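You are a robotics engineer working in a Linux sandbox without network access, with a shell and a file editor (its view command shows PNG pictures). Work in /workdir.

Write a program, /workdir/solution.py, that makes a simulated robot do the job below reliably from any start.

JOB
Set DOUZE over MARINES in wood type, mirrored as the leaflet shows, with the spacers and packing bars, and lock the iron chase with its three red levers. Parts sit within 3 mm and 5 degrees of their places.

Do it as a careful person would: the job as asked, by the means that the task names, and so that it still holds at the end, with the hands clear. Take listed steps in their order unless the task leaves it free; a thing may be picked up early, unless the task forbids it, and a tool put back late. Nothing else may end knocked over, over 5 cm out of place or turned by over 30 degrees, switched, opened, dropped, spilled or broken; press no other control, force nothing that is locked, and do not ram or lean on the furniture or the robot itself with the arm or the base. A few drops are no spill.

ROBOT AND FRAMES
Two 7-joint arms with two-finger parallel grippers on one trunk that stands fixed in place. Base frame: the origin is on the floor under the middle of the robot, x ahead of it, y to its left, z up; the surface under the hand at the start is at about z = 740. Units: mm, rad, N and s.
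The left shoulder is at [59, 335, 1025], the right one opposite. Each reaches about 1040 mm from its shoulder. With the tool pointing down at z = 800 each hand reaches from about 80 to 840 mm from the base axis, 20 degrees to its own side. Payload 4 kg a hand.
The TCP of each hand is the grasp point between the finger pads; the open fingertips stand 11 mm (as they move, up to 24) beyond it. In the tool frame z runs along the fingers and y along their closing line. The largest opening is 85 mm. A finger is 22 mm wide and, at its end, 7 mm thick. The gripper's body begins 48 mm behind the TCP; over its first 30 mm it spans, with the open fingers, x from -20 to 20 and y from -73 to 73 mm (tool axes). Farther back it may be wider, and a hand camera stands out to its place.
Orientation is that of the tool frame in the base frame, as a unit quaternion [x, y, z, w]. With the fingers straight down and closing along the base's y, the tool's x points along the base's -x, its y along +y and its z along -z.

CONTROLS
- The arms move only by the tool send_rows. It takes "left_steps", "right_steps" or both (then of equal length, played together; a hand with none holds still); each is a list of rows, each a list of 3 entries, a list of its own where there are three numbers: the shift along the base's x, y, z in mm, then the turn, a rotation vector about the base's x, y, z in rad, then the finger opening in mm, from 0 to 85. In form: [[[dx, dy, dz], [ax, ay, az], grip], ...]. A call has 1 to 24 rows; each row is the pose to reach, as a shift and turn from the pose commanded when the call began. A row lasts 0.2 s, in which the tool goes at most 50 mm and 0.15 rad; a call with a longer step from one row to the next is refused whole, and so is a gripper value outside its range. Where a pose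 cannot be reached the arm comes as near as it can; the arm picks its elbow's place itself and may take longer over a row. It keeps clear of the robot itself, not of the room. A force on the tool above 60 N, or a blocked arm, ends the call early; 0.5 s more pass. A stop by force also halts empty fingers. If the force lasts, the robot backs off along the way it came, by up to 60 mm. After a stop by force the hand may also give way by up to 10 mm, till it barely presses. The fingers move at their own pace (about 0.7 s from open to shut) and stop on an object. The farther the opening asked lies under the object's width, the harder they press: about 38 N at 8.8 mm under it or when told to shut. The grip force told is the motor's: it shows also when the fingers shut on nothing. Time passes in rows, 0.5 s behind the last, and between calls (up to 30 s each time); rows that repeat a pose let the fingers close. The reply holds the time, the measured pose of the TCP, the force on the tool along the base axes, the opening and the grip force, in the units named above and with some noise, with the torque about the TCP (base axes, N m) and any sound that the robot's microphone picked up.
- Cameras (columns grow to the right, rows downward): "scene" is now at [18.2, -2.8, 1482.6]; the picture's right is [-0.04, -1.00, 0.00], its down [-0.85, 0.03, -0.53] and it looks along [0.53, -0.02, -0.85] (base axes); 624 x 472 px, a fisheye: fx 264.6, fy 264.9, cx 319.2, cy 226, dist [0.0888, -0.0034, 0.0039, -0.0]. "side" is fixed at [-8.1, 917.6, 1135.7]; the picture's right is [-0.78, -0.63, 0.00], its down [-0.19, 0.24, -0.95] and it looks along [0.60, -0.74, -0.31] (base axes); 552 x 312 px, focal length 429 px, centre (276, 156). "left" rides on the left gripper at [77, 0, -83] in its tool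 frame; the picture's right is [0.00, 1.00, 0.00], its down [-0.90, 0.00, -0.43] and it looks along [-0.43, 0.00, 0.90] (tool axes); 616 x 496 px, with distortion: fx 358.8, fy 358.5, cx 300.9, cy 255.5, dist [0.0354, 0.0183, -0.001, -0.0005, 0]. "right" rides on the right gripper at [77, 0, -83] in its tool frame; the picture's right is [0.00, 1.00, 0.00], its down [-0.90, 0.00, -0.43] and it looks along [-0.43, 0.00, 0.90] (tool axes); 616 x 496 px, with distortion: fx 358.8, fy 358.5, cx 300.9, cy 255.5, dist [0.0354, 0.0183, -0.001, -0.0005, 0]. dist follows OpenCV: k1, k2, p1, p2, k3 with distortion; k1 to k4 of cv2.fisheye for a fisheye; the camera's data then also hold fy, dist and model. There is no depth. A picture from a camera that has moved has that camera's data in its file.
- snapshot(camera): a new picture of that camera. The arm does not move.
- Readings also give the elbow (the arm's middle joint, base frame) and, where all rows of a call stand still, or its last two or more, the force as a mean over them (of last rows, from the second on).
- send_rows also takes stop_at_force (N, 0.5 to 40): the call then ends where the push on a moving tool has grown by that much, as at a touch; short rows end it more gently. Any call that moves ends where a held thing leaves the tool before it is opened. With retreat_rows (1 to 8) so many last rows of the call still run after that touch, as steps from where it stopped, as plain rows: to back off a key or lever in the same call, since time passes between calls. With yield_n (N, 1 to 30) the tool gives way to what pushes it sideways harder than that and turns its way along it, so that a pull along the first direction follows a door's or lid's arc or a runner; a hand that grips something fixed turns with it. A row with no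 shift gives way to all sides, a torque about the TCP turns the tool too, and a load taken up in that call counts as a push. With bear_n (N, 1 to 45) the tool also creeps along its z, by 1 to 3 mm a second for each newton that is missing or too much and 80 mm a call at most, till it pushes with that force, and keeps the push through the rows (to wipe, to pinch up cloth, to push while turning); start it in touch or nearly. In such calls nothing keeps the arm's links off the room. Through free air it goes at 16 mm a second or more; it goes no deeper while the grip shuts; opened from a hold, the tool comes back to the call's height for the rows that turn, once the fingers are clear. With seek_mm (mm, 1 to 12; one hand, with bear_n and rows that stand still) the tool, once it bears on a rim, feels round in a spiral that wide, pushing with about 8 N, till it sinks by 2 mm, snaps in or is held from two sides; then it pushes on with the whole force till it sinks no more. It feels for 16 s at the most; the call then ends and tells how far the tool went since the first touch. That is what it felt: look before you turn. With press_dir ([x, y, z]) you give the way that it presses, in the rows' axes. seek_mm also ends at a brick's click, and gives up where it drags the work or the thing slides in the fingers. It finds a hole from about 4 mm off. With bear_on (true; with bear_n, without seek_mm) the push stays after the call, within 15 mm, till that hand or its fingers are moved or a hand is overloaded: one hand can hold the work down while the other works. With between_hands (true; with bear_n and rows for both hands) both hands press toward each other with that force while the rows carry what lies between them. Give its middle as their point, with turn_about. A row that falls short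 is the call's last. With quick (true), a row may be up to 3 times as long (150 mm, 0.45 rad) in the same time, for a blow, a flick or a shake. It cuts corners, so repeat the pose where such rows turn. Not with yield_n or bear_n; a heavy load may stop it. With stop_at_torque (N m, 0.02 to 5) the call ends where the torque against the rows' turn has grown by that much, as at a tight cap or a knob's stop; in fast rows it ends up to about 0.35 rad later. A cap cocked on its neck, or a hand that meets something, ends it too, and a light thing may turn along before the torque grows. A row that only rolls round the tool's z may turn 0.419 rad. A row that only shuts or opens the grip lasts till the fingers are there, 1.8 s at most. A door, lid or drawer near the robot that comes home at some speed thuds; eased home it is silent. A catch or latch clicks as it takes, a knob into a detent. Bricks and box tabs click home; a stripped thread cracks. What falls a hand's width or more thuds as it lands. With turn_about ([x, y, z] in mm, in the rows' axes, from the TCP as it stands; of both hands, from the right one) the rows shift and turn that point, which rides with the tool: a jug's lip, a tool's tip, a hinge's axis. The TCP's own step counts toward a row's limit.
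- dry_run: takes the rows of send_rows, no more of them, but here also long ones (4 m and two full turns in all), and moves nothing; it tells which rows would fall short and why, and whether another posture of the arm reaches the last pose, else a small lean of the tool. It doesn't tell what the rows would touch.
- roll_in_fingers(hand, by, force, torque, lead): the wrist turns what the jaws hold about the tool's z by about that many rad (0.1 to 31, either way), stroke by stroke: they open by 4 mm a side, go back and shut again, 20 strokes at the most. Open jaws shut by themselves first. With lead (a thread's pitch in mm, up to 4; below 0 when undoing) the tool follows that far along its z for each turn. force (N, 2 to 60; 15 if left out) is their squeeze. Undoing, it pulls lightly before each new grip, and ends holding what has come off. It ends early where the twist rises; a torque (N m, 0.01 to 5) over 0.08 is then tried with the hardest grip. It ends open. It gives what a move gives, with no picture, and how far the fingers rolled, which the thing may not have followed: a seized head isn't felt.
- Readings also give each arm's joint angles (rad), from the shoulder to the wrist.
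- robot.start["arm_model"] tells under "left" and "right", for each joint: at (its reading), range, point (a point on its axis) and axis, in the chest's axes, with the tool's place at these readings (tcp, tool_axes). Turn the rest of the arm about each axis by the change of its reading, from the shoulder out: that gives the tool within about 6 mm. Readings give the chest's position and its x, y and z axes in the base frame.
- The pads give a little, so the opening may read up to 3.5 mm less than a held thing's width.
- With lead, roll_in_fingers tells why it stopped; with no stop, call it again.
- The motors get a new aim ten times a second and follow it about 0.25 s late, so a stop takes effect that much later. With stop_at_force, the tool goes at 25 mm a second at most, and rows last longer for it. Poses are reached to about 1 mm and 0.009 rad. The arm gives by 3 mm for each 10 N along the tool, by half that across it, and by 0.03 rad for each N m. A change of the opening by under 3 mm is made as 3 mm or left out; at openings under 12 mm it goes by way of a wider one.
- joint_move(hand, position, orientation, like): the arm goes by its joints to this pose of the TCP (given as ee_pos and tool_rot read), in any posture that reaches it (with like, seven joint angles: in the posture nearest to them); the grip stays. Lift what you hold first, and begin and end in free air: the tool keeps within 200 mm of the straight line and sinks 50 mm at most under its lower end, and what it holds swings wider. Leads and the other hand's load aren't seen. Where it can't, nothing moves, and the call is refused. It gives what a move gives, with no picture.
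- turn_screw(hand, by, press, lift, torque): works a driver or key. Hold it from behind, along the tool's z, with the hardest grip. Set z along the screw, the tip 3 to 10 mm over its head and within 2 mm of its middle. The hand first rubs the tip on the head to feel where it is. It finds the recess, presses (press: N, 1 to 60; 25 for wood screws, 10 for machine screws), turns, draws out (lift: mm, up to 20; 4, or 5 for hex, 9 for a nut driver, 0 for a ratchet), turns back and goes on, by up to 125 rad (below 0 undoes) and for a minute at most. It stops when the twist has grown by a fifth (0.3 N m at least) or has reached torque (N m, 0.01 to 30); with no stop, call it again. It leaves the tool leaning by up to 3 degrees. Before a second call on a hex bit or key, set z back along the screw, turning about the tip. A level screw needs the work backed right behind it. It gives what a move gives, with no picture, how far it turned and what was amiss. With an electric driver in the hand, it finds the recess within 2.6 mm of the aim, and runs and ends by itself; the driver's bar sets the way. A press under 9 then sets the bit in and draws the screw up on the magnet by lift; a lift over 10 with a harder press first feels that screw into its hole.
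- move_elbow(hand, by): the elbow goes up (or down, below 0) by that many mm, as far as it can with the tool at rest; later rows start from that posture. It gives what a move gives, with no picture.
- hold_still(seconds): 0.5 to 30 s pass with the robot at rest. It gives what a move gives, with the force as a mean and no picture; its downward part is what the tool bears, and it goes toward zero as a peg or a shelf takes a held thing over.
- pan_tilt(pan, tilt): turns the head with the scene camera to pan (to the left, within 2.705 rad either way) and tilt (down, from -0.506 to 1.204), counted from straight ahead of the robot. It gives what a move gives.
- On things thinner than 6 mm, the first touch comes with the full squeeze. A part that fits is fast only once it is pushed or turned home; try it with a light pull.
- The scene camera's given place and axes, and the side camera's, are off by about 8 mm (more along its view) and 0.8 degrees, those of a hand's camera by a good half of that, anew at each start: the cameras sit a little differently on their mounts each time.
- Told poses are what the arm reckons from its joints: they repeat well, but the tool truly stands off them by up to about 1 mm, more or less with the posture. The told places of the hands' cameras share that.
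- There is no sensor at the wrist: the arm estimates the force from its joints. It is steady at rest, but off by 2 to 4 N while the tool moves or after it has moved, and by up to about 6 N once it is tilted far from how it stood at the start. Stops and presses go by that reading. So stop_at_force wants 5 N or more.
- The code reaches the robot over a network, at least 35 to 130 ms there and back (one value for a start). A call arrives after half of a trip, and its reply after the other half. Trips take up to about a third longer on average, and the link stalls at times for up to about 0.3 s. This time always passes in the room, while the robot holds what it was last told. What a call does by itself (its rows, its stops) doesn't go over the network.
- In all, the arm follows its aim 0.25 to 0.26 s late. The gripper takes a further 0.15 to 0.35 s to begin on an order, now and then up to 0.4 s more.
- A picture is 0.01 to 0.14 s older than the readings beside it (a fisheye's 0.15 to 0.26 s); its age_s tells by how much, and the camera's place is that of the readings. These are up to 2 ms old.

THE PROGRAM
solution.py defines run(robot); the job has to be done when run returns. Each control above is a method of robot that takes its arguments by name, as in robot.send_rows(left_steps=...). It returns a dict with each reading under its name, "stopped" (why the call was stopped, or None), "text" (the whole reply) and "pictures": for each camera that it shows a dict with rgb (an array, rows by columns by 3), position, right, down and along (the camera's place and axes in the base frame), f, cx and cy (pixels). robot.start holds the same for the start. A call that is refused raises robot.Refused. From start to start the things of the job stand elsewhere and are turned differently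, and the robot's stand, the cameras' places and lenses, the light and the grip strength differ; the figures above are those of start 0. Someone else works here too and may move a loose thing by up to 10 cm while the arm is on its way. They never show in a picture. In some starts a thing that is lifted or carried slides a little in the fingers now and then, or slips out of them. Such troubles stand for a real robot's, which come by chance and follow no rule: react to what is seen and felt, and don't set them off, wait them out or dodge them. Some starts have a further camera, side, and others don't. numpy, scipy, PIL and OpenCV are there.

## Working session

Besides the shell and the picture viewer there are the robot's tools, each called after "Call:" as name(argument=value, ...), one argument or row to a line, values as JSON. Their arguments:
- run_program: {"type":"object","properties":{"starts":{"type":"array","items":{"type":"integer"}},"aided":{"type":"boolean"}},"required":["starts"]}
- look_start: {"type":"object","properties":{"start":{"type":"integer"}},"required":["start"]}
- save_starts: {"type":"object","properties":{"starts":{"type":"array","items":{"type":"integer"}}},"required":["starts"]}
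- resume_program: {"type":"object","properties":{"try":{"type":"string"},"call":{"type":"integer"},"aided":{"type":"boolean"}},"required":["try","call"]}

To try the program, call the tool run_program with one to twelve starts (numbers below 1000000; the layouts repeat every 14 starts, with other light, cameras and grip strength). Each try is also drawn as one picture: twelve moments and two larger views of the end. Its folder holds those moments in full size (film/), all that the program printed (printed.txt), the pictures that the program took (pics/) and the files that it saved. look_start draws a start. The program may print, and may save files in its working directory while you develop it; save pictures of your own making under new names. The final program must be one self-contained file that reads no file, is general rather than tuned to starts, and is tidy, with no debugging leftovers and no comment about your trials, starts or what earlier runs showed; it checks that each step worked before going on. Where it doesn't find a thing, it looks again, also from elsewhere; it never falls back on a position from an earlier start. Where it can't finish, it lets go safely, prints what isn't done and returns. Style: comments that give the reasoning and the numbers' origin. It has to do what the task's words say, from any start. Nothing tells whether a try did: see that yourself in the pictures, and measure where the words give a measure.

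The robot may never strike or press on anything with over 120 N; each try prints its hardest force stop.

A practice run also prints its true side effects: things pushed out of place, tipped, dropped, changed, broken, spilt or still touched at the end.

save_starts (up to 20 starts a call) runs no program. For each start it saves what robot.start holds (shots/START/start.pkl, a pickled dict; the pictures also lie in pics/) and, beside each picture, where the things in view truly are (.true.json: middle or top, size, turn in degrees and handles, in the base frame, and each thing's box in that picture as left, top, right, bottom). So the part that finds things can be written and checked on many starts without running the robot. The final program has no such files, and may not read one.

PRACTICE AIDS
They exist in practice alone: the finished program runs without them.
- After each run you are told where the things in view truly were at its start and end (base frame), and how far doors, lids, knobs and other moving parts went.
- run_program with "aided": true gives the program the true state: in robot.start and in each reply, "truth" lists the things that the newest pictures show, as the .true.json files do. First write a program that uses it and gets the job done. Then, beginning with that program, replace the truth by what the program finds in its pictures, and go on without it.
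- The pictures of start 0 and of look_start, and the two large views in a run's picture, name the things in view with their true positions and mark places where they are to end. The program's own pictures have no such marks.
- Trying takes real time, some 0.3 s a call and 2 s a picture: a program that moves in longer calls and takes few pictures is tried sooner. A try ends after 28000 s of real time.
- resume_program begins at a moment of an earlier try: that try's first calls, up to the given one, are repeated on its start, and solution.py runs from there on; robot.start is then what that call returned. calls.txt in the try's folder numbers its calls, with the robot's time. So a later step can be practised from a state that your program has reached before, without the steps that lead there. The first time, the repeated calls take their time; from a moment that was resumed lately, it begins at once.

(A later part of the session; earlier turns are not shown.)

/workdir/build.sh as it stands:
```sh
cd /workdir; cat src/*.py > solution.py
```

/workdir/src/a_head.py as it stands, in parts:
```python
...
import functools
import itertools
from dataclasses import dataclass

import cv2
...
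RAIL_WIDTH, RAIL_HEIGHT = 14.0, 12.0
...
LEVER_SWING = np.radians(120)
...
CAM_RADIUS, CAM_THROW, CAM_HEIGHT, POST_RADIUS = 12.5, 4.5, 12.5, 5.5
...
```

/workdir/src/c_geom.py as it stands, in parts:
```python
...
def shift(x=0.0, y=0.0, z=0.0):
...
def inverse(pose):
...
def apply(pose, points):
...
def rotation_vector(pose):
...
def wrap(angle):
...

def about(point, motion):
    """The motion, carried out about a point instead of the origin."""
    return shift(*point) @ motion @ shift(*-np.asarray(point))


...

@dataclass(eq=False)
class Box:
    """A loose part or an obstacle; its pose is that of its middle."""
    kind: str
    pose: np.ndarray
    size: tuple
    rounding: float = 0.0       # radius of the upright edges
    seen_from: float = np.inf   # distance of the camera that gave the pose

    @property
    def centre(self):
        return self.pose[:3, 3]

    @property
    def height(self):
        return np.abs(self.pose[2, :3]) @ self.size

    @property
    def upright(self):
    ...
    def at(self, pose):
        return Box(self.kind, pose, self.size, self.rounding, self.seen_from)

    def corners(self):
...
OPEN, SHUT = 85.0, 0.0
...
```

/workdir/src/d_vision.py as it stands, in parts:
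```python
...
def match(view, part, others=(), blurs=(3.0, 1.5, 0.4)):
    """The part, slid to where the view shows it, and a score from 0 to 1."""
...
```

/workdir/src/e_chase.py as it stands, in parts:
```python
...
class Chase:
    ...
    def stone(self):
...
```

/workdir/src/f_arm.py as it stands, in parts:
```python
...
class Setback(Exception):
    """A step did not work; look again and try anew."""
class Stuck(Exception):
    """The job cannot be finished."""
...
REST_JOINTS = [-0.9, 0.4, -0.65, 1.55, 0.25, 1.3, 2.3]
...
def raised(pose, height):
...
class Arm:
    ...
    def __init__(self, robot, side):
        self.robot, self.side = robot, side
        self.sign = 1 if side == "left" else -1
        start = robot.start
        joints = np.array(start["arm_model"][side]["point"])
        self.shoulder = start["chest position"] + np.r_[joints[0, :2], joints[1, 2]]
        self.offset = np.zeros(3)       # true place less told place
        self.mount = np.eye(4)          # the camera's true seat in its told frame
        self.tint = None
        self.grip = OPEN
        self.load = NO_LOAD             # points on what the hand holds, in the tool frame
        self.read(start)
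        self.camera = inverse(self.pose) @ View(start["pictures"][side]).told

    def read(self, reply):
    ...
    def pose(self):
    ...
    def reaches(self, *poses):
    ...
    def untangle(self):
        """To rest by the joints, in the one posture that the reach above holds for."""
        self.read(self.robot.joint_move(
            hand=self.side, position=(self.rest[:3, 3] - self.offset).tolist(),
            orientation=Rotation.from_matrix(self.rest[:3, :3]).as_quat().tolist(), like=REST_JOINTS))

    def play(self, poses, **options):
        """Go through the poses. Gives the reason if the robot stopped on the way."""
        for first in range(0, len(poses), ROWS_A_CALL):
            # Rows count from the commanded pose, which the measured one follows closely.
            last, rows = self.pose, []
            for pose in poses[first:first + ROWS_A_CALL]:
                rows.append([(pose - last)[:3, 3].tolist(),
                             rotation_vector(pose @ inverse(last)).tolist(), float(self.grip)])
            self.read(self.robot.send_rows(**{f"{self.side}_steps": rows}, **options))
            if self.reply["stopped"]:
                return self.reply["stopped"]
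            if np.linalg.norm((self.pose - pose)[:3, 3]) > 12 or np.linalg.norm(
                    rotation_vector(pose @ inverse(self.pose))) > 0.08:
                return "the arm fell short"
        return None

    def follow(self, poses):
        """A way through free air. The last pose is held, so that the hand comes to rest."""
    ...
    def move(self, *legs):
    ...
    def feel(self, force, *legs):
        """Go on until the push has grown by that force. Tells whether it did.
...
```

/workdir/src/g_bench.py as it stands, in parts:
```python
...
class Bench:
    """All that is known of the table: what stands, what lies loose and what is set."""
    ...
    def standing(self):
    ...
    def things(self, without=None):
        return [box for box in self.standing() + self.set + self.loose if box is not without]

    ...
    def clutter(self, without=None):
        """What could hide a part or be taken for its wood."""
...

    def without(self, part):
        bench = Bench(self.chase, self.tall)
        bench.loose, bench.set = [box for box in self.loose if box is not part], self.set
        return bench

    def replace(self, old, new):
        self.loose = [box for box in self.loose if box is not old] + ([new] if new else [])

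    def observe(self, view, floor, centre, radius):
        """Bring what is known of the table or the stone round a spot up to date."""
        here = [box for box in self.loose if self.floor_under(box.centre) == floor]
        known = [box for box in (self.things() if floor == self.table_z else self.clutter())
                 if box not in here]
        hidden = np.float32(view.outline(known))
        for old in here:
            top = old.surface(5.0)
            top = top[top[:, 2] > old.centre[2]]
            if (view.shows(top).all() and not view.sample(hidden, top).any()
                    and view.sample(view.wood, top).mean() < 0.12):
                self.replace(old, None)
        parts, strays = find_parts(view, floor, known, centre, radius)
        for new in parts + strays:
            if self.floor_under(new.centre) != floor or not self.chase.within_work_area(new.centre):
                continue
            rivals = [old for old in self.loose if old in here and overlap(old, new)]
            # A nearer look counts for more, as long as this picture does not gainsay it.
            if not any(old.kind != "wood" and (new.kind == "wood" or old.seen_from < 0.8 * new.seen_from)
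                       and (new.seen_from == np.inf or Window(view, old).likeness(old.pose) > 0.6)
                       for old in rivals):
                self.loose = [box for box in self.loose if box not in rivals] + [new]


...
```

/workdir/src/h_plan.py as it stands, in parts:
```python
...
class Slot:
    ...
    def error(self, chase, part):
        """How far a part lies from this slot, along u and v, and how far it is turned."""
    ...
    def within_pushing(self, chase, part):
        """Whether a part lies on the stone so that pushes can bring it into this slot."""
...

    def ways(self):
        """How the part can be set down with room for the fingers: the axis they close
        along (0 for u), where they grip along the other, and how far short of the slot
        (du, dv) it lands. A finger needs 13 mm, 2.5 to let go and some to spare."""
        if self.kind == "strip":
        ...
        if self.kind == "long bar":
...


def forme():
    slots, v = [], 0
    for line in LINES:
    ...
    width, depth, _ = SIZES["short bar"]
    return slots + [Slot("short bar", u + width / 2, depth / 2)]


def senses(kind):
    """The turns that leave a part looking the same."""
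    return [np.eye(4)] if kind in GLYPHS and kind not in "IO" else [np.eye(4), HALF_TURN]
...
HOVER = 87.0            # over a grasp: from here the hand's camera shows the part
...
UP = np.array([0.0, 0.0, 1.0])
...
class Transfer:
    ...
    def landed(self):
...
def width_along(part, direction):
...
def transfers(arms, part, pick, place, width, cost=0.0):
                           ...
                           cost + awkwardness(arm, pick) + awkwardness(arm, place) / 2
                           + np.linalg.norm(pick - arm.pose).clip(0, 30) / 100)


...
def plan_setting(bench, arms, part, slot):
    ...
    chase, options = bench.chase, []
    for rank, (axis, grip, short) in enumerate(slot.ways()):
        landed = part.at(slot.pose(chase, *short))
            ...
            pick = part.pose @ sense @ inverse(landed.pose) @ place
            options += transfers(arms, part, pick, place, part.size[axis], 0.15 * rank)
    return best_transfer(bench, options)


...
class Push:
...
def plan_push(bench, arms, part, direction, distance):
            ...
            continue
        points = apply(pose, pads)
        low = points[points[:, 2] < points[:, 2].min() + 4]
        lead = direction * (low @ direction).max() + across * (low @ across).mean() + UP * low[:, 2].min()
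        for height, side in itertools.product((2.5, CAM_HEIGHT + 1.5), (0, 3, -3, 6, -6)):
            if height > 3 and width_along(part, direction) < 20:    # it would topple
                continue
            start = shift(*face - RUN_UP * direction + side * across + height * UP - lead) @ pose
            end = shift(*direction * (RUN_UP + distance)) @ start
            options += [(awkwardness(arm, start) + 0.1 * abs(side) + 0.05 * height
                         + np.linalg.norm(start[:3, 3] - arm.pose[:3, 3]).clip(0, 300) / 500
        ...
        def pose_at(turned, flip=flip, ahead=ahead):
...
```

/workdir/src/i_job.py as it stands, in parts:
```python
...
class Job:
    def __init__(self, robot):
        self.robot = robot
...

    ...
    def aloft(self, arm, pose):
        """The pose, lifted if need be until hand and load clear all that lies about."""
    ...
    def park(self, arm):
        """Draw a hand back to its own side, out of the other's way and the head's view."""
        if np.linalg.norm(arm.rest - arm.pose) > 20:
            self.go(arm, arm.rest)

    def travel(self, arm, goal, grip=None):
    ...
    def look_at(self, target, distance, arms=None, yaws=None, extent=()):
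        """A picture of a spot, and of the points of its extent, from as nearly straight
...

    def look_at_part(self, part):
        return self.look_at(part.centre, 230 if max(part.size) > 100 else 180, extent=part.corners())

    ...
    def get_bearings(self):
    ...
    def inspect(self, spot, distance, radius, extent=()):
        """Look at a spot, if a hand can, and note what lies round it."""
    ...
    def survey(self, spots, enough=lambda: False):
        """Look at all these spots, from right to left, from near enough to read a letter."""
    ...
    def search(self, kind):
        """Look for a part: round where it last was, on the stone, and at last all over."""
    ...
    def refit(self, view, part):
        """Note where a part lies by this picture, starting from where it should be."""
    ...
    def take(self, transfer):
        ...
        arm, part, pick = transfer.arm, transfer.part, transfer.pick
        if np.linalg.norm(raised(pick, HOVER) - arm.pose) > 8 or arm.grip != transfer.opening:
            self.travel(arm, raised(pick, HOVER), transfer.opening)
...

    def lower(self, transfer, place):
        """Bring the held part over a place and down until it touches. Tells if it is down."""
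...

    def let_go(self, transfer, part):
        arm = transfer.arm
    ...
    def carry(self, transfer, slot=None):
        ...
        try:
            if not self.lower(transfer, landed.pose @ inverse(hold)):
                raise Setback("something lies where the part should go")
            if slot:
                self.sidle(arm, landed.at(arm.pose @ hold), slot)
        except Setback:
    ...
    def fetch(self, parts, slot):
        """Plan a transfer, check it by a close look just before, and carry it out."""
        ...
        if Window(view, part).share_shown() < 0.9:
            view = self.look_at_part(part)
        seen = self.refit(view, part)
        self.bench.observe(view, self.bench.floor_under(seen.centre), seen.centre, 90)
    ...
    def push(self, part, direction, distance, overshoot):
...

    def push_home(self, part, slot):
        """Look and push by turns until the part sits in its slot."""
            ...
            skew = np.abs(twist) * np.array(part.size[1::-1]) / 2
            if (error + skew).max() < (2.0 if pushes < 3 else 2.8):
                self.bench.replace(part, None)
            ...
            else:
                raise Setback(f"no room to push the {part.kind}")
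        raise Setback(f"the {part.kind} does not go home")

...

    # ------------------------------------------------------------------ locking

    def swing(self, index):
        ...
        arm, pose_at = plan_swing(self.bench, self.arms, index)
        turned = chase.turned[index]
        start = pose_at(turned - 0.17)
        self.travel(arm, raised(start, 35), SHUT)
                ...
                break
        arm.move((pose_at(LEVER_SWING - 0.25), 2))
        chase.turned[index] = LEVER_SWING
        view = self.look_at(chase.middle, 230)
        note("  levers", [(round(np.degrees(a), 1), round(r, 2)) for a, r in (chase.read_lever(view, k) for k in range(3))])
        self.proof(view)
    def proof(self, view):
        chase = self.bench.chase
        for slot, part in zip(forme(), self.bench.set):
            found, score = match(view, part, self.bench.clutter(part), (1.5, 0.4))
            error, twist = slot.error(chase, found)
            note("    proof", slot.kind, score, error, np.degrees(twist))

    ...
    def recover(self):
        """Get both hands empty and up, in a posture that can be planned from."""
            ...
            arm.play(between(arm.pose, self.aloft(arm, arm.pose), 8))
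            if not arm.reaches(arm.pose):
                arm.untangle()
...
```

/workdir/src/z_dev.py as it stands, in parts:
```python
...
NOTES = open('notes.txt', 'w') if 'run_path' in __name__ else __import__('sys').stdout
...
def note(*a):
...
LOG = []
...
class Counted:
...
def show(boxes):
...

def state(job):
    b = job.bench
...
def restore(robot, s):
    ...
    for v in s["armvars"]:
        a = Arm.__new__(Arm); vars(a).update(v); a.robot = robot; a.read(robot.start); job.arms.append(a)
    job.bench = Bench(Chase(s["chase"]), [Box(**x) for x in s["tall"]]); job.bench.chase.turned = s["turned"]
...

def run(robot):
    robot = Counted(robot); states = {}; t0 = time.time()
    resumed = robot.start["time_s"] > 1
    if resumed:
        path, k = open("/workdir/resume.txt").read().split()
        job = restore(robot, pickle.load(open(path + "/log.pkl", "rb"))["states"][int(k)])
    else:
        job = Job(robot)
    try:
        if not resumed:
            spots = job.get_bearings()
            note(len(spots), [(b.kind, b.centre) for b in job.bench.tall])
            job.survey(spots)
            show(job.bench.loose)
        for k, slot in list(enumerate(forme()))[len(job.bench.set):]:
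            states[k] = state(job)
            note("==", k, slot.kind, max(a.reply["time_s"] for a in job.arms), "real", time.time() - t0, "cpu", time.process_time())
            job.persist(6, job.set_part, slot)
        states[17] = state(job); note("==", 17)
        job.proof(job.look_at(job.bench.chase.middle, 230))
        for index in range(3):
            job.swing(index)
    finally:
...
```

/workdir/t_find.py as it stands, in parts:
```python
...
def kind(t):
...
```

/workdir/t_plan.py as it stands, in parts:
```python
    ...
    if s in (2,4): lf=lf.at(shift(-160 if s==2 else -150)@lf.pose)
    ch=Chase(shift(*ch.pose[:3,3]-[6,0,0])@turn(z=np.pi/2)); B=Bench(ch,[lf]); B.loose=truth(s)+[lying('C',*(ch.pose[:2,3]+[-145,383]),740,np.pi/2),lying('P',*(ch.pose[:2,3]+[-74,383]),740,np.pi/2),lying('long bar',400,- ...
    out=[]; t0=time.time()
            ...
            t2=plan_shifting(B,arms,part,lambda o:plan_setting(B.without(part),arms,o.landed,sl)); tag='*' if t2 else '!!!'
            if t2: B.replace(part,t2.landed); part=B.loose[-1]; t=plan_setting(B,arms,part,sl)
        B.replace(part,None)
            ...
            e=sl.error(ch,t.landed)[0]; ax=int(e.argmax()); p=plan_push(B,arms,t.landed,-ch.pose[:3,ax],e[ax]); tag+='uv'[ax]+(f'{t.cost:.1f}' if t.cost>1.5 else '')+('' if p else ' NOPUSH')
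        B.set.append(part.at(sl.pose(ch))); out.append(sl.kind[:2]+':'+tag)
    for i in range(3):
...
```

View /workdir/v/a.png

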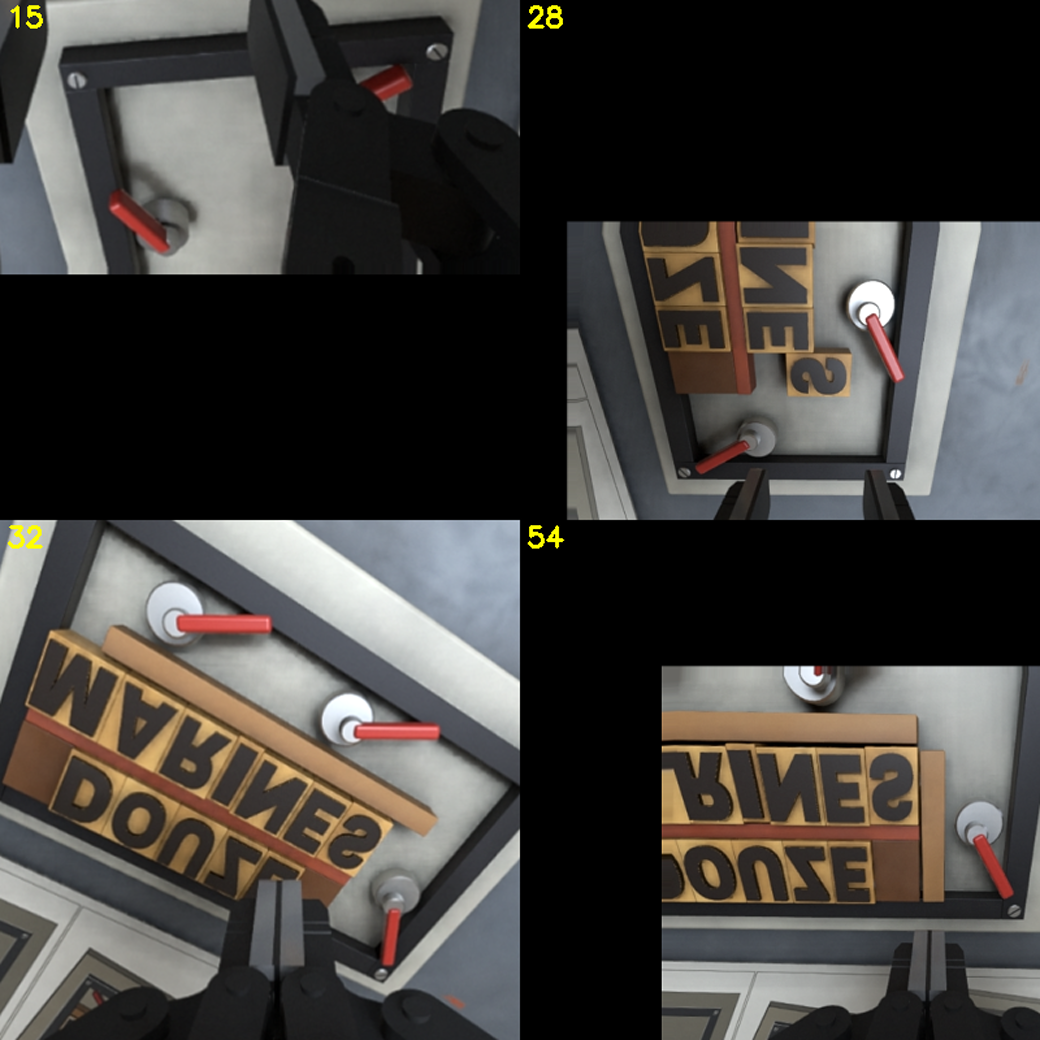

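```bash
cd /workdir && cat > ed.py <<'EOF'
def sub(path, old, new):
    path='/workdir/src/'+path+'.py'
    s=open(path).read(); assert s.count(old)==1,(path,old[:70],s.count(old)); open(path,'w').write(s.replace(old,new))
def cut(path, start, end, new):
    path='/workdir/src/'+path+'.py'
    s=open(path).read(); assert s.count(start)==1,(path,start,s.count(start)); a=s.index(start); b=s.index(end,a) if end else len(s)
    open(path,'w').write(s[:a]+new+s[b:])
EOF
python3 - <<'EOF'
from ed import *
sub('c_geom','''def about(point''','''def apart(first, second):
    """How far two poses are from each other; a turn counts as at 100 mm from its axis."""
    return (np.linalg.norm((first - second)[:3, 3])
            + 100 * np.linalg.norm(rotation_vector(first @ inverse(second))))


def about(point''')
sub('i_job','np.linalg.norm(arm.rest - arm.pose) > 20','apart(arm.rest, arm.pose) > 20')
sub('i_job','np.linalg.norm(raised(pick, HOVER) - arm.pose) > 8 or arm.grip != transfer.opening','apart(raised(pick, HOVER), arm.pose) > 10 or arm.grip != transfer.opening')
sub('h_plan','np.linalg.norm(pick - arm.pose).clip(0, 30) / 100)','min(apart(raised(pick, HOVER), arm.pose), 30) / 100)')
sub('f_arm','''            if np.linalg.norm((self.pose - pose)[:3, 3]) > 12 or np.linalg.norm(
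                    rotation_vector(pose @ inverse(self.pose))) > 0.08:
                return "the arm fell short"''','''            if apart(self.pose, pose) > 16:
                self.tangled = True
                return "the arm fell short"''')
sub('f_arm','''        self.grip = OPEN
        self.load''','''        self.tangled = True             # until it is in a known posture and where it was sent
        self.grip = OPEN
        self.load''')
sub('f_arm','''like=REST_JOINTS))
''','''like=REST_JOINTS))
        self.tangled = False
''')
sub('i_job','if not arm.reaches(arm.pose):','if arm.tangled:')
sub('z_dev','vars(a).update(v);','a.tangled = False; vars(a).update(v);')
cut('h_plan','    def ways(self):','def forme','''    def slack(self):
        """How far off it may be left, along u and v. The cams close up the bars' last 6 mm."""
        return np.array({"short bar": (5.5, 2.0), "long bar": (2.0, 5.5)}.get(self.kind, (2.0, 2.0)))

    def ways(self):
        """How the part can be set down with room for the fingers: the axis they close
        along (0 for u), where they grip along the other, how far short of the slot
        (du, dv) it lands, and a cost. A finger needs 13 mm, 2.5 to let go and some to spare."""
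        if self.kind == "strip":
            return [(1, grip, (6, 22), abs(grip) / 100) for grip in (0, 25, -25, 50, -50)]
        # The cams leave no room beside the bars, so each is held by the end that
        # sticks out past the type, and then pushed in lengthwise.
        if self.kind == "long bar":
            return [(1, 85, (21, 3), 0)]
        if self.kind == "short bar":
            return [(0, 36, (3, 32), 0)]
        # In the second line the levers leave little room to push from the near side.
        near = (1, 2, (7, 21), 0) if self.v < 36 else (1, 2, (7, 19), 1.5)
        return [near, (0, 0, (21, 7), 0.15), (0, 5, (21, 7), 0.3), (0, 5, (19, 8), 0.4),
                (0, 3, (21, 13), 0.6)]


''')
sub('h_plan','for rank, (axis, grip, short) in enumerate(slot.ways()):','for axis, grip, short, cost in slot.ways():')
sub('h_plan','part.size[axis], 0.15 * rank)','part.size[axis], cost)')
cut('h_plan','''        points = apply(pose, pads)
        low = points[points[:, 2] < points[:, 2].min() + 4]''','''            start = shift(*face''','''        points = apply(pose, pads)
        end_face = points[pads[:, 2] == pads[:, 2].max()]
        edge = end_face[end_face @ direction > (end_face @ direction).max() - 1].mean(0)
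        lead = np.r_[edge[:2], points[:, 2].min()]
        for height, side in itertools.product((2.5, RAIL_HEIGHT + 1.5), (0, 3, -3, 6, -6)):
            # Pushed higher up than its own length, a part would topple.
            if height + edge[2] - lead[2] > min(14.5, 0.8 * width_along(part, direction)):
                continue
''')
cut('i_job','''            if (error + skew).max() < (2.0''','''            else:
                raise Setback(f"no room to push''','''            excess = error + skew - slot.slack() - 0.8 * (pushes >= 3)
            if excess.max() < 0:
                self.bench.replace(part, None)
                self.bench.set.append(part.at(slot.pose(chase)))
                return
            for axis in np.argsort(-excess):
                # Pressed home while still far off the other way, it would pivot on a corner.
                if (error + skew)[axis] > 1.2 and self.push(
                        part, -chase.pose[:3, axis], max(error[axis], 0), 2.0 if error[1 - axis] < 6 else -1.0):
                    part = self.bench.loose[-1]
                    break
''')
sub('i_job','''        turned = chase.turned[index]
        start = pose_at(turned - 0.17)''','''        turned = chase.turned[index] - 0.17
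        start = pose_at(turned)''')
sub('i_job','''        arm.move((pose_at(LEVER_SWING - 0.25), 2))''','''        arm.follow([pose_at(a) for a in np.arange(goal + wrap(np.arctan2(now[1], now[0]) - np.arctan2(then[1], then[0])), LEVER_SWING - 0.4, -0.08)[1:]])''')
sub('i_job','''        view = self.look_at(chase.middle, 230)
        note("  levers"''','''        view = self.look_at(chase.middle, 250, extent=chase.stone().corners())
        note("  levers"''')
EOF
sh build.sh; OMP_NUM_THREADS=1 python3 t_plan.py 0 1 5; echo "/workdir/runs/010_start0 16" > resume.txt; sed -n '1p;418,420p' runs/010_start0/calls.txt; wc -l runs/010_start0/calls.txt
```

```text
0 7 sp:v D:v O:v U:v Z:v E:v sp:v st:v M:*u A:u R:u I:u N:u E:u S:u lo:u sh:v l r l
1 9 sp:v D:*v O:v U:u1.7 Z:u2.0 E:v sp:*v2.4 st:v2.3 M:u1.9 A:u R:u I:u N:u1.8 E:*u1.9 S:u lo:*u sh:v l l l
5 9 sp:v D:v O:v U:v Z:v E:v sp:v st:v M:u A:u R:*u I:u N:u E:u S:u lo:u sh:v l r r
1 2.5 s joint_move
418 984.7 s send_rows
419 984.8 s snapshot
420 987.8 s send_rows
548 runs/010_start0/calls.txt
```

Call:
resume_program(
  try="010_start0",
  call=419,
)

```text
start 0: the program crashed; ended at 1225 s after 101 calls; force stops 0; side effects: none; picture: runs/011_start0/film.png
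truly, at the start (base frame, mm): blank spacer middle [635.0, -232.0, 748.0], turned 48.0 degrees; letter d block middle [427.0, 6.0, 752.0], turned -108.0 degrees; letter o block middle [390.0, 108.0, 752.0], turned -163.0 degrees; letter u block middle [535.0, -295.0, 752.0], turned -9.0 degrees; letter z block middle [662.0, -148.0, 752.0], turned -51.0 degrees; letter e block middle [453.0, -211.0, 752.0], turned 17.0 degrees; blank spacer middle [692.0, -206.0, 748.0], turned -36.0 degrees; letter m block middle [860.0, 389.0, 752.0], turned -180.0 degrees; letter a block middle [457.0, 485.0, 752.0], turned 146.0 degrees; letter r block middle [557.0, 267.0, 752.0], turned 83.0 degrees; letter i block middle [405.0, 332.0, 752.0], turned -49.0 degrees; letter n block middle [603.0, -174.0, 752.0], turned 110.0 degrees; letter e block middle [394.0, -53.0, 752.0], turned -23.0 degrees; letter s block middle [373.0, 161.0, 752.0], turned -81.0 degrees; thin spacing strip middle [703.0, 497.0, 748.0], turned 94.0 degrees; short packing bar middle [629.0, 422.0, 748.0], turned 89.0 degrees
truly, at the end (base frame, mm): blank spacer middle [636.0, -31.0, 768.0], turned -90.0 degrees; letter d block middle [636.0, -5.0, 772.0], turned -90.0 degrees; letter o block middle [636.0, 23.0, 772.0], turned -90.0 degrees; letter u block middle [636.0, 51.0, 772.0], turned -90.0 degrees; letter z block middle [636.0, 76.0, 772.0], turned -90.0 degrees; letter e block middle [591.0, 100.0, 772.0], turned -90.0 degrees; blank spacer middle [636.0, 122.0, 768.0], turned 90.0 degrees; letter m block middle [592.0, -27.0, 772.0], turned -90.0 degrees; letter a block middle [591.0, 5.0, 772.0], turned -90.0 degrees; letter r block middle [591.0, 33.0, 772.0], turned -90.0 degrees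; letter i block middle [591.0, 53.0, 772.0], turned 90.0 degrees; letter n block middle [592.0, 74.0, 772.0], turned -90.0 degrees; letter e block middle [636.0, 99.0, 772.0], turned -90.0 degrees; letter s block middle [376.0, 161.0, 752.0], turned -81.0 degrees; thin spacing strip middle [614.0, 46.0, 768.0], turned -90.0 degrees; short packing bar middle [628.0, 420.0, 748.0], turned 89.0 degrees
Traceback (most recent call last):
  File "solution.py", line 1818, in persist
    return step(*arguments)
  File "solution.py", line 1766, in set_part
    self.fetch(parts, slot)
    ~~~~~~~~~~^^^^^^^^^^^^^
  File "solution.py", line 1712, in fetch
    self.carry(*self.plan_fetching(parts, slot))
    ~~~~~~~~~~^^^^^^^^^^^^^^^^^^^^^^^^^^^^^^^^^^
  File "solution.py", line 1651, in carry
    raise Setback("something lies where the part should go")
<run_path>.Setback: something lies where the part should go

The above exception was the direct cause of the following exception:

Traceback (most recent call last):
  File "solution.py", line 1892, in run
    job.persist(6, job.set_part, slot)
    ~~~~~~~~~~~^^^^^^^^^^^^^^^^^^^^^^^
  File "solution.py", line 1823, in persist
    raise Stuck(str(why)) from why
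<run_path>.Stuck: something lies where the part should go
```

```bash
cd /workdir; cut -c1-200 runs/011_start0/notes.txt | head -30; sed -n '375,395p;415,424p' runs/011_start0/calls.txt; cat runs/011_start0/printed.txt | head -5
```

```text
== 16 short bar 982.0 real 0.01 cpu 0.81 #-1 c419
  refit short bar 0.99 [0.53 1.22] 0.25 #0 c421
  carry left direct 0.52 26 [83.32  0.    0.  ] [20.92  0.    0.  ] #0 c421
  gripped left 12 12.0 [0.56 0.3  0.41] #0 c424
  landed stopped in row 9 (left hand): the force on the tool changed by as much as was asked; the commanded pose now lies on the row's line, as far along as the tool got [ 0.14 -0.05 16.8 ] [-0.1  1.4
  landed None [0.06 0.2  0.31] [1.  0.3 2.2] 12.0 #0 c428
SETBACK something lies where the part should go #0 c430
  refit short bar 0.99 [-0.28  0.39] 0.08 #2 c436
  carry left direct 0.51 26 [83.36  0.    0.  ] [20.92  0.    0.  ] #2 c436
  gripped left 12 12.0 [-0.1   0.75  0.71] #2 c439
  landed stopped in row 9 (left hand): the force on the tool changed by as much as was asked; the commanded pose now lies on the row's line, as far along as the tool got [ 0.36  0.35 16.8 ] [-0.3  0.3
  landed None [ 0.4  -0.15  0.31] [-1.3 -0.1  4.8] 12.0 #2 c443
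SETBACK something lies where the part should go #2 c445
  refit short bar 0.99 [0.05 0.39] -0.17 #4 c451
  carry left direct 0.51 26 [83.51  0.    0.  ] [20.92  0.    0.  ] #4 c451
  gripped left 12 12.0 [0.11 0.08 0.61] #4 c454
  landed stopped in row 9 (left hand): the force on the tool changed by as much as was asked; the commanded pose now lies on the row's line, as far along as the tool got [-0.49 -0.35 16.6 ] [ 1.7 -0.5
  landed None [0.51 0.08 0.61] [ 0.8 -0.9  3. ] 12.0 #4 c458
SETBACK something lies where the part should go #4 c460
  refit short bar 0.99 [-0.16 -1.18] -0.27 #6 c467
  carry left direct 0.51 26 [256.42   0.     0.  ] [20.92  0.    0.  ] #6 c467
  gripped left 12 12.0 [ 0.57  0.19 -0.09] #6 c470
  landed stopped in row 9 (left hand): the force on the tool changed by as much as was asked; the commanded pose now lies on the row's line, as far along as the tool got [-0.2  -0.25 17.3 ] [0.6 0.9 2
  landed None [ 0.27 -0.01  0.01] [-0.1 -0.4  4.7] 12.0 #6 c478
SETBACK something lies where the part should go #6 c480
  refit short bar 0.99 [-0.35 -0.3 ] -0.05 #8 c486
  carry left direct 0.51 26 [256.62   0.     0.  ] [20.92  0.    0.  ] #8 c486
  gripped left 12 12.0 [ 0.77 -0.35 -0.39] #8 c489
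  landed stopped in row 10 (left hand): the force on the tool changed by as much as was asked; the commanded pose now lies on the row's line, as far along as the tool got [ 0.43 -0.05 16.95] [ 0.2 -1.
  landed None [0.77 0.25 0.21] [ 0.  -1.5  4.5] 12.0 #8 c497
375 874.9 s send_rows
376 875.0 s snapshot
377 877.2 s send_rows
378 877.3 s snapshot
379 880.1 s send_rows
380 882.9 s send_rows
381 884.1 s send_rows
382 887.3 s send_rows
383 891.1 s send_rows
384 893.2 s send_rows
385 894.4 s send_rows
386 895.6 s send_rows
387 897.2 s send_rows
388 898.7 s send_rows
389 898.8 s snapshot
390 907.7 s send_rows
391 910.9 s send_rows
392 914.4 s send_rows
393 916.8 s send_rows
394 918.6 s send_rows
395 918.7 s snapshot
415 973.2 s send_rows
416 976.5 s send_rows
417 978.9 s send_rows
418 981.9 s send_rows
419 982.0 s snapshot
420 985.0 s send_rows
421 985.1 s snapshot
422 987.3 s send_rows
423 990.2 s send_rows
424 991.4 s send_rows
Traceback (most recent call last):
  File "solution.py", line 1818, in persist
    return step(*arguments)
  File "solution.py", line 1766, in set_part
    self.fetch(parts, slot)
```

View /workdir/runs/011_start0/film.png

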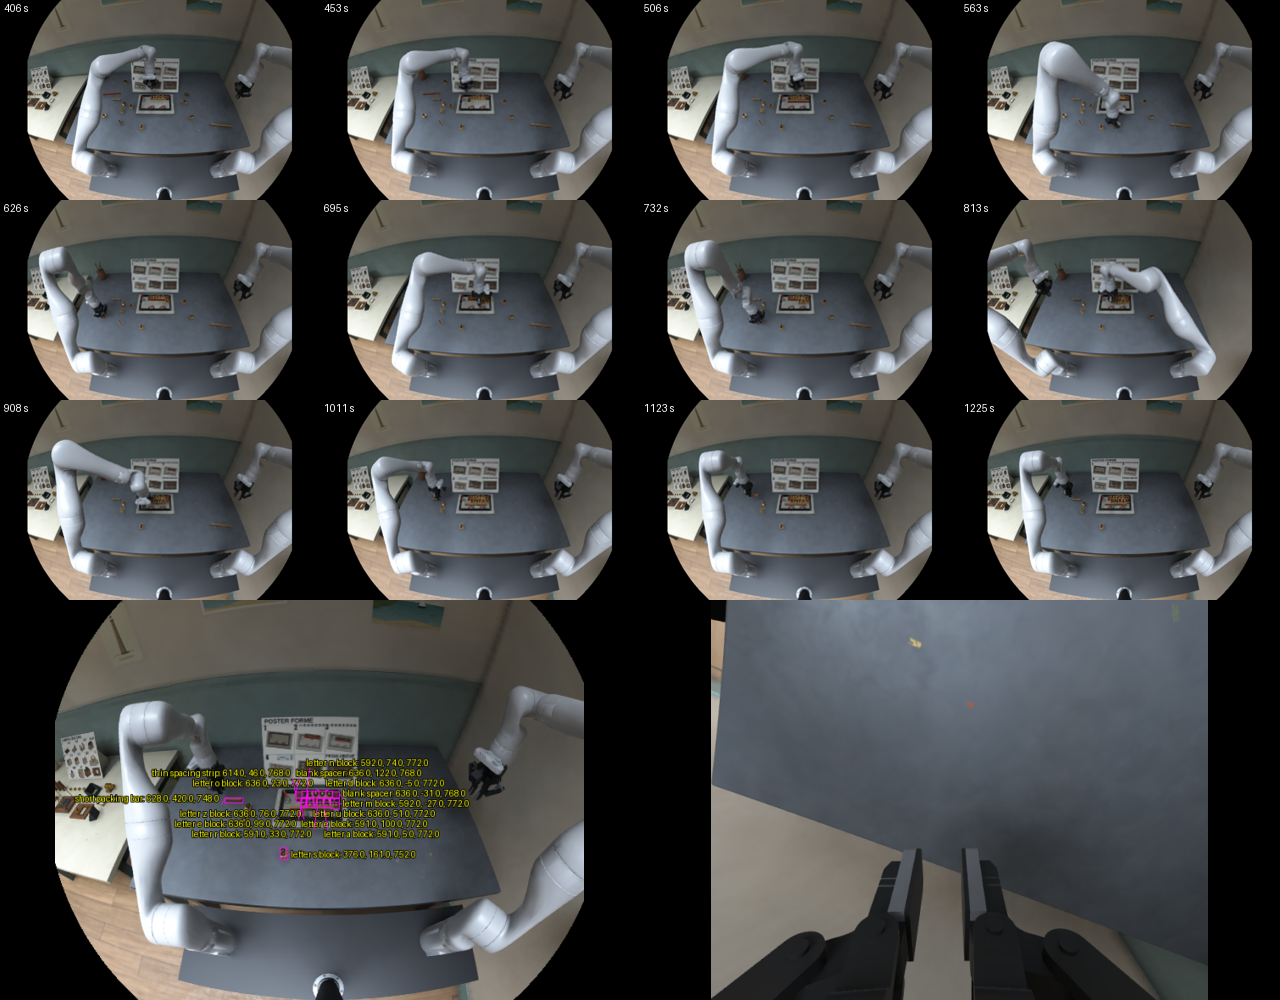

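```bash
cd /workdir && python3 - <<'EOF'
from ed import *
sub('c_geom','''    seen_from: float = np.inf   # distance of the camera that gave the pose
''','''    seen_from: float = np.inf   # distance of the camera that gave the pose
    slot: object = None         # its place in the forme, once it is set there
''')
sub('c_geom','return Box(self.kind, pose, self.size, self.rounding, self.seen_from)','return replace(self, pose=pose)')
sub('a_head','from dataclasses import dataclass','from dataclasses import dataclass, replace')
cut('g_bench','    def __init__','    @property\n    def table_z','''    def __init__(self, chase, tall, parts=()):
        self.chase, self.tall, self.parts = chase, tall, list(parts)

    @property
    def loose(self):
        return [part for part in self.parts if not part.slot]

''')
sub('g_bench','self.standing() + self.set + self.loose','self.standing() + self.parts')
cut('g_bench','    def without(','    def observe','''    def without(self, part):
        return Bench(self.chase, self.tall, [box for box in self.parts if box is not part])

    def swap(self, old, new):
        self.parts = [box for box in self.parts if box is not old] + ([new] if new else [])
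        return new

''')
sub('g_bench','self.replace(old, None)','self.swap(old, None)')
sub('g_bench','self.loose = [box for box in self.loose if box not in rivals] + [new]','self.parts = [box for box in self.parts if box not in rivals] + [new]')
s=open('src/i_job.py').read().replace('bench.replace(','bench.swap('); open('src/i_job.py','w').write(s)
sub('h_plan','''@dataclass
class Slot:''','''@dataclass(frozen=True)
class Slot:''')
sub('h_plan','return [(0, 36, (3, 32), 0)]','return [(0, 36, (3, 33), 0)]')
sub('h_plan','''    return slots + [Slot("short bar", u + width / 2, depth / 2)]
''','''    return slots + [Slot("short bar", u + width / 2, depth / 2)]


SLOTS = forme()
''')
cut('i_job','    def look_at_part(','    # ----','''    def look_at_parts(self, *parts):
        corners = np.vstack([part.corners() for part in parts])
        low, high = corners.min(0), corners.max(0)
        return self.look_at((low + high) / 2, 180 + 0.35 * max(np.linalg.norm(high - low) - 60, 0),
                            extent=corners)

''')
sub('i_job','view = self.look_at_part(part)\n        seen','view = self.look_at_parts(part)\n        seen')
sub('i_job','''        self.bench.swap(part, found)
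        return found''','''        return self.bench.swap(part, found)''')
cut('i_job','    def lower(','    def let_go','''    def lower(self, transfer, place, inward=None):
        """Bring the held part over a place and down until it touches. Tells if it is down.

        A bar has only 3 mm to either side down there, but over the cams there is more
        room. So it comes in farther out, and nudges the type inward before it goes on."""
        arm, legs = transfer.arm, [(raised(place, 4), 4), (raised(place, -1), 1)]
        if inward is not None:
            legs = [(shift(*inward * way + (CAM_HEIGHT + 2) * UP) @ place, step)
                    for way, step in ((-3, 4), (2, 1), (0, 1))] + legs
        self.travel(arm, self.aloft(arm, legs[0][0]))
        if transfer.holds:
            arm.feel(8, *legs)
        note("  landed", bool(arm.reply["stopped"]), (arm.pose - place)[:3, 3], arm.force, arm.gap)
        if not transfer.holds:
            raise Setback(f"the {transfer.part.kind} slipped out")
        return arm.pose[2, 3] < place[2, 3] + 7

''')
sub('i_job','''        try:
            if not self.lower(transfer, landed.pose @ inverse(hold)):
                raise Setback("something lies where the part should go")
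            if slot:''','''        bar = slot and "bar" in slot.kind
        inward = -self.bench.chase.pose[:3, slot.slack().argmax()] if bar else None
        try:
            if not self.lower(transfer, landed.pose @ inverse(hold), inward):
                raise Setback("something lies where the part should go")
            if slot and not bar:''')
cut('i_job','    def push_home(','    # ------------------------------------------------------------------ locking','''    def close_up(self, slots):
        """Look and push by turns until the parts in these slots sit home. A push on the
        outermost part closes up those behind it too."""
        bench, chase = self.bench, self.bench.chase
        for pushes in range(5 + len(slots) // 3):
            parts = [part for part in bench.parts if part.slot in slots]
            view, faults = self.look_at_parts(*parts), []
            for part in parts:
                self.focus = part.centre
                part = self.refit(view, part)
                error, twist = part.slot.error(chase, part)
                note("  off", part.kind, error, np.degrees(twist))
                # The measure is good to about 0.8 mm; after three pushes that is conceded.
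                excess = (error + abs(twist) * np.divide(part.size[1::-1], 2) - part.slot.slack()
                          - 0.8 * (pushes >= 3))
                faults += [(excess[axis], part, axis, error) for axis in (0, 1) if excess[axis] > 0]
            faults.sort(key=lambda fault: -fault[0])
            # Pressed home while still far off the other way, a part would pivot on a corner.
            if not any(self.push(part, -chase.pose[:3, axis], max(error[axis], 0),
                                 2.0 if error[1 - axis] < 6 else -1.0) for _, part, axis, error in faults):
                break
        # What is left, if it is little, the bars and the cams will close up.
        stubborn = [part.slot for excess, part, _, _ in faults if excess > 2]
        bench.parts = [replace(part, slot=None) if part.slot in stubborn else
                       part.at(part.slot.pose(chase)) if part.slot in slots else part for part in bench.parts]
        if stubborn:
            raise Setback(f"the {stubborn[0].kind} does not go home")

    def set_part(self, slot):
        """One step toward filling a slot."""
        bench = self.bench
        if not any(box.kind == slot.kind for box in bench.loose):
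            self.search(slot.kind)
        parts = [box for box in bench.loose if box.kind == slot.kind]
        for part in parts:
            if slot.within_pushing(bench.chase, part):
                bench.swap(part, replace(part, slot=slot))
                return self.close_up([slot])
        return self.fetch(parts, slot)

    def open_slots(self):
        return [slot for slot in SLOTS if all(part.slot != slot for part in self.bench.parts)]

    def compose(self):
        """Fill the slots in their order. The whole forme is checked before each bar goes
        into its narrow place, after any setback, and at the end."""
        setbacks, steps, checked = Counter(), Counter(), None
        while True:
            missing = self.open_slots()
            slot = missing[0] if missing else None
            steps[slot] += 1
            if setbacks[slot] > 6 or steps[slot] > 25:
                raise Stuck(f"the {slot.kind if slot else 'forme'} cannot be brought home")
            try:
                if checked != len(missing) < len(SLOTS) and (not slot or "bar" in slot.kind or setbacks[slot]):
                    self.close_up(SLOTS)
                    checked = len(missing)
                elif slot:
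                    if steps[slot] == 1: note("==", SLOTS.index(slot), slot.kind, max(a.reply["time_s"] for a in self.arms))
                    self.set_part(slot)
                else:
                    return
            except Setback as why:
                note("SETBACK", why)
                setbacks[slot] += 1
                checked = None
                self.recover()
                self.inspect(self.focus, 250, 200)
                show(self.bench.loose)

''')
sub('a_head','import itertools\n','import itertools\nfrom collections import Counter\n')
sub('i_job','''        for slot, part in zip(forme(), self.bench.set):
            found, score = match(view, part, self.bench.clutter(part), (1.5, 0.4))
            error, twist = slot.error(chase, found)
            note("    proof", slot.kind, score, error, np.degrees(twist))''','''        out = []
        for part in [part for part in self.bench.parts if part.slot]:
            found, score = match(view, part, self.bench.clutter(part))
            error, twist = part.slot.error(chase, found)
            out.append(f"{part.kind[:5]} {score:.2f} {error[0]:.1f} {error[1]:.1f} {np.degrees(twist):.1f}")
        note("    proof", " | ".join(out))''')
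sub('i_job','''                    raise Stuck(str(why)) from why
                if self.focus is not None:
                    self.inspect(self.focus, 250, 200)
''','''                    raise Stuck(str(why)) from why
''')
cut('z_dev','def state(job):',None,'''def run(robot):
    robot = Counted(robot); t0 = time.time()
    job = Job(robot)
    try:
        spots = job.get_bearings()
        job.survey(spots)
        show(job.bench.loose)
        job.compose()
        for index in range(3):
            job.swing(index)
        for arm in job.arms:
            job.park(arm)
    except Exception as why:
        import traceback
        traceback.print_exc(file=NOTES); print("FAILED", repr(why))
    finally:
        note("END real", time.time() - t0, "cpu", time.process_time())
        b = job.bench
        keep = lambda x: {k: v for k, v in vars(x).items() if k != "slot"}
        pickle.dump(dict(log=LOG, chase=b.chase.pose, tall=[keep(x) for x in b.tall], loose=[keep(x) for x in b.loose],
                         arms={a.side: (a.mount, a.tint, a.offset) for a in job.arms}), open("log.pkl", "wb"))
''')
s=open('t_plan.py').read().replace('B.loose=truth','B.parts=truth').replace('B.replace(','B.swap(').replace('B.set.append(part.at(sl.pose(ch)))','B.parts.append(replace(part,pose=sl.pose(ch),slot=sl))'); open('t_plan.py','w').write(s)
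EOF
sh build.sh; OMP_NUM_THREADS=1 python3 t_plan.py 0 2 3
```

```text
0 7 sp:v D:v O:v U:v Z:v E:v sp:v st:v M:*u A:u R:u I:u N:u E:u S:u lo:u sh:v l r l
2 8 sp:v D:v O:u U:v Z:v E:v sp:v st:v M:u A:u R:u I:u N:u E:*u S:u lo:u sh:v l r r
3 8 sp:v D:v O:v U:v Z:v E:v sp:v st:v M:u A:*u R:u I:u N:u E:u S:u lo:u sh:v l r l
```

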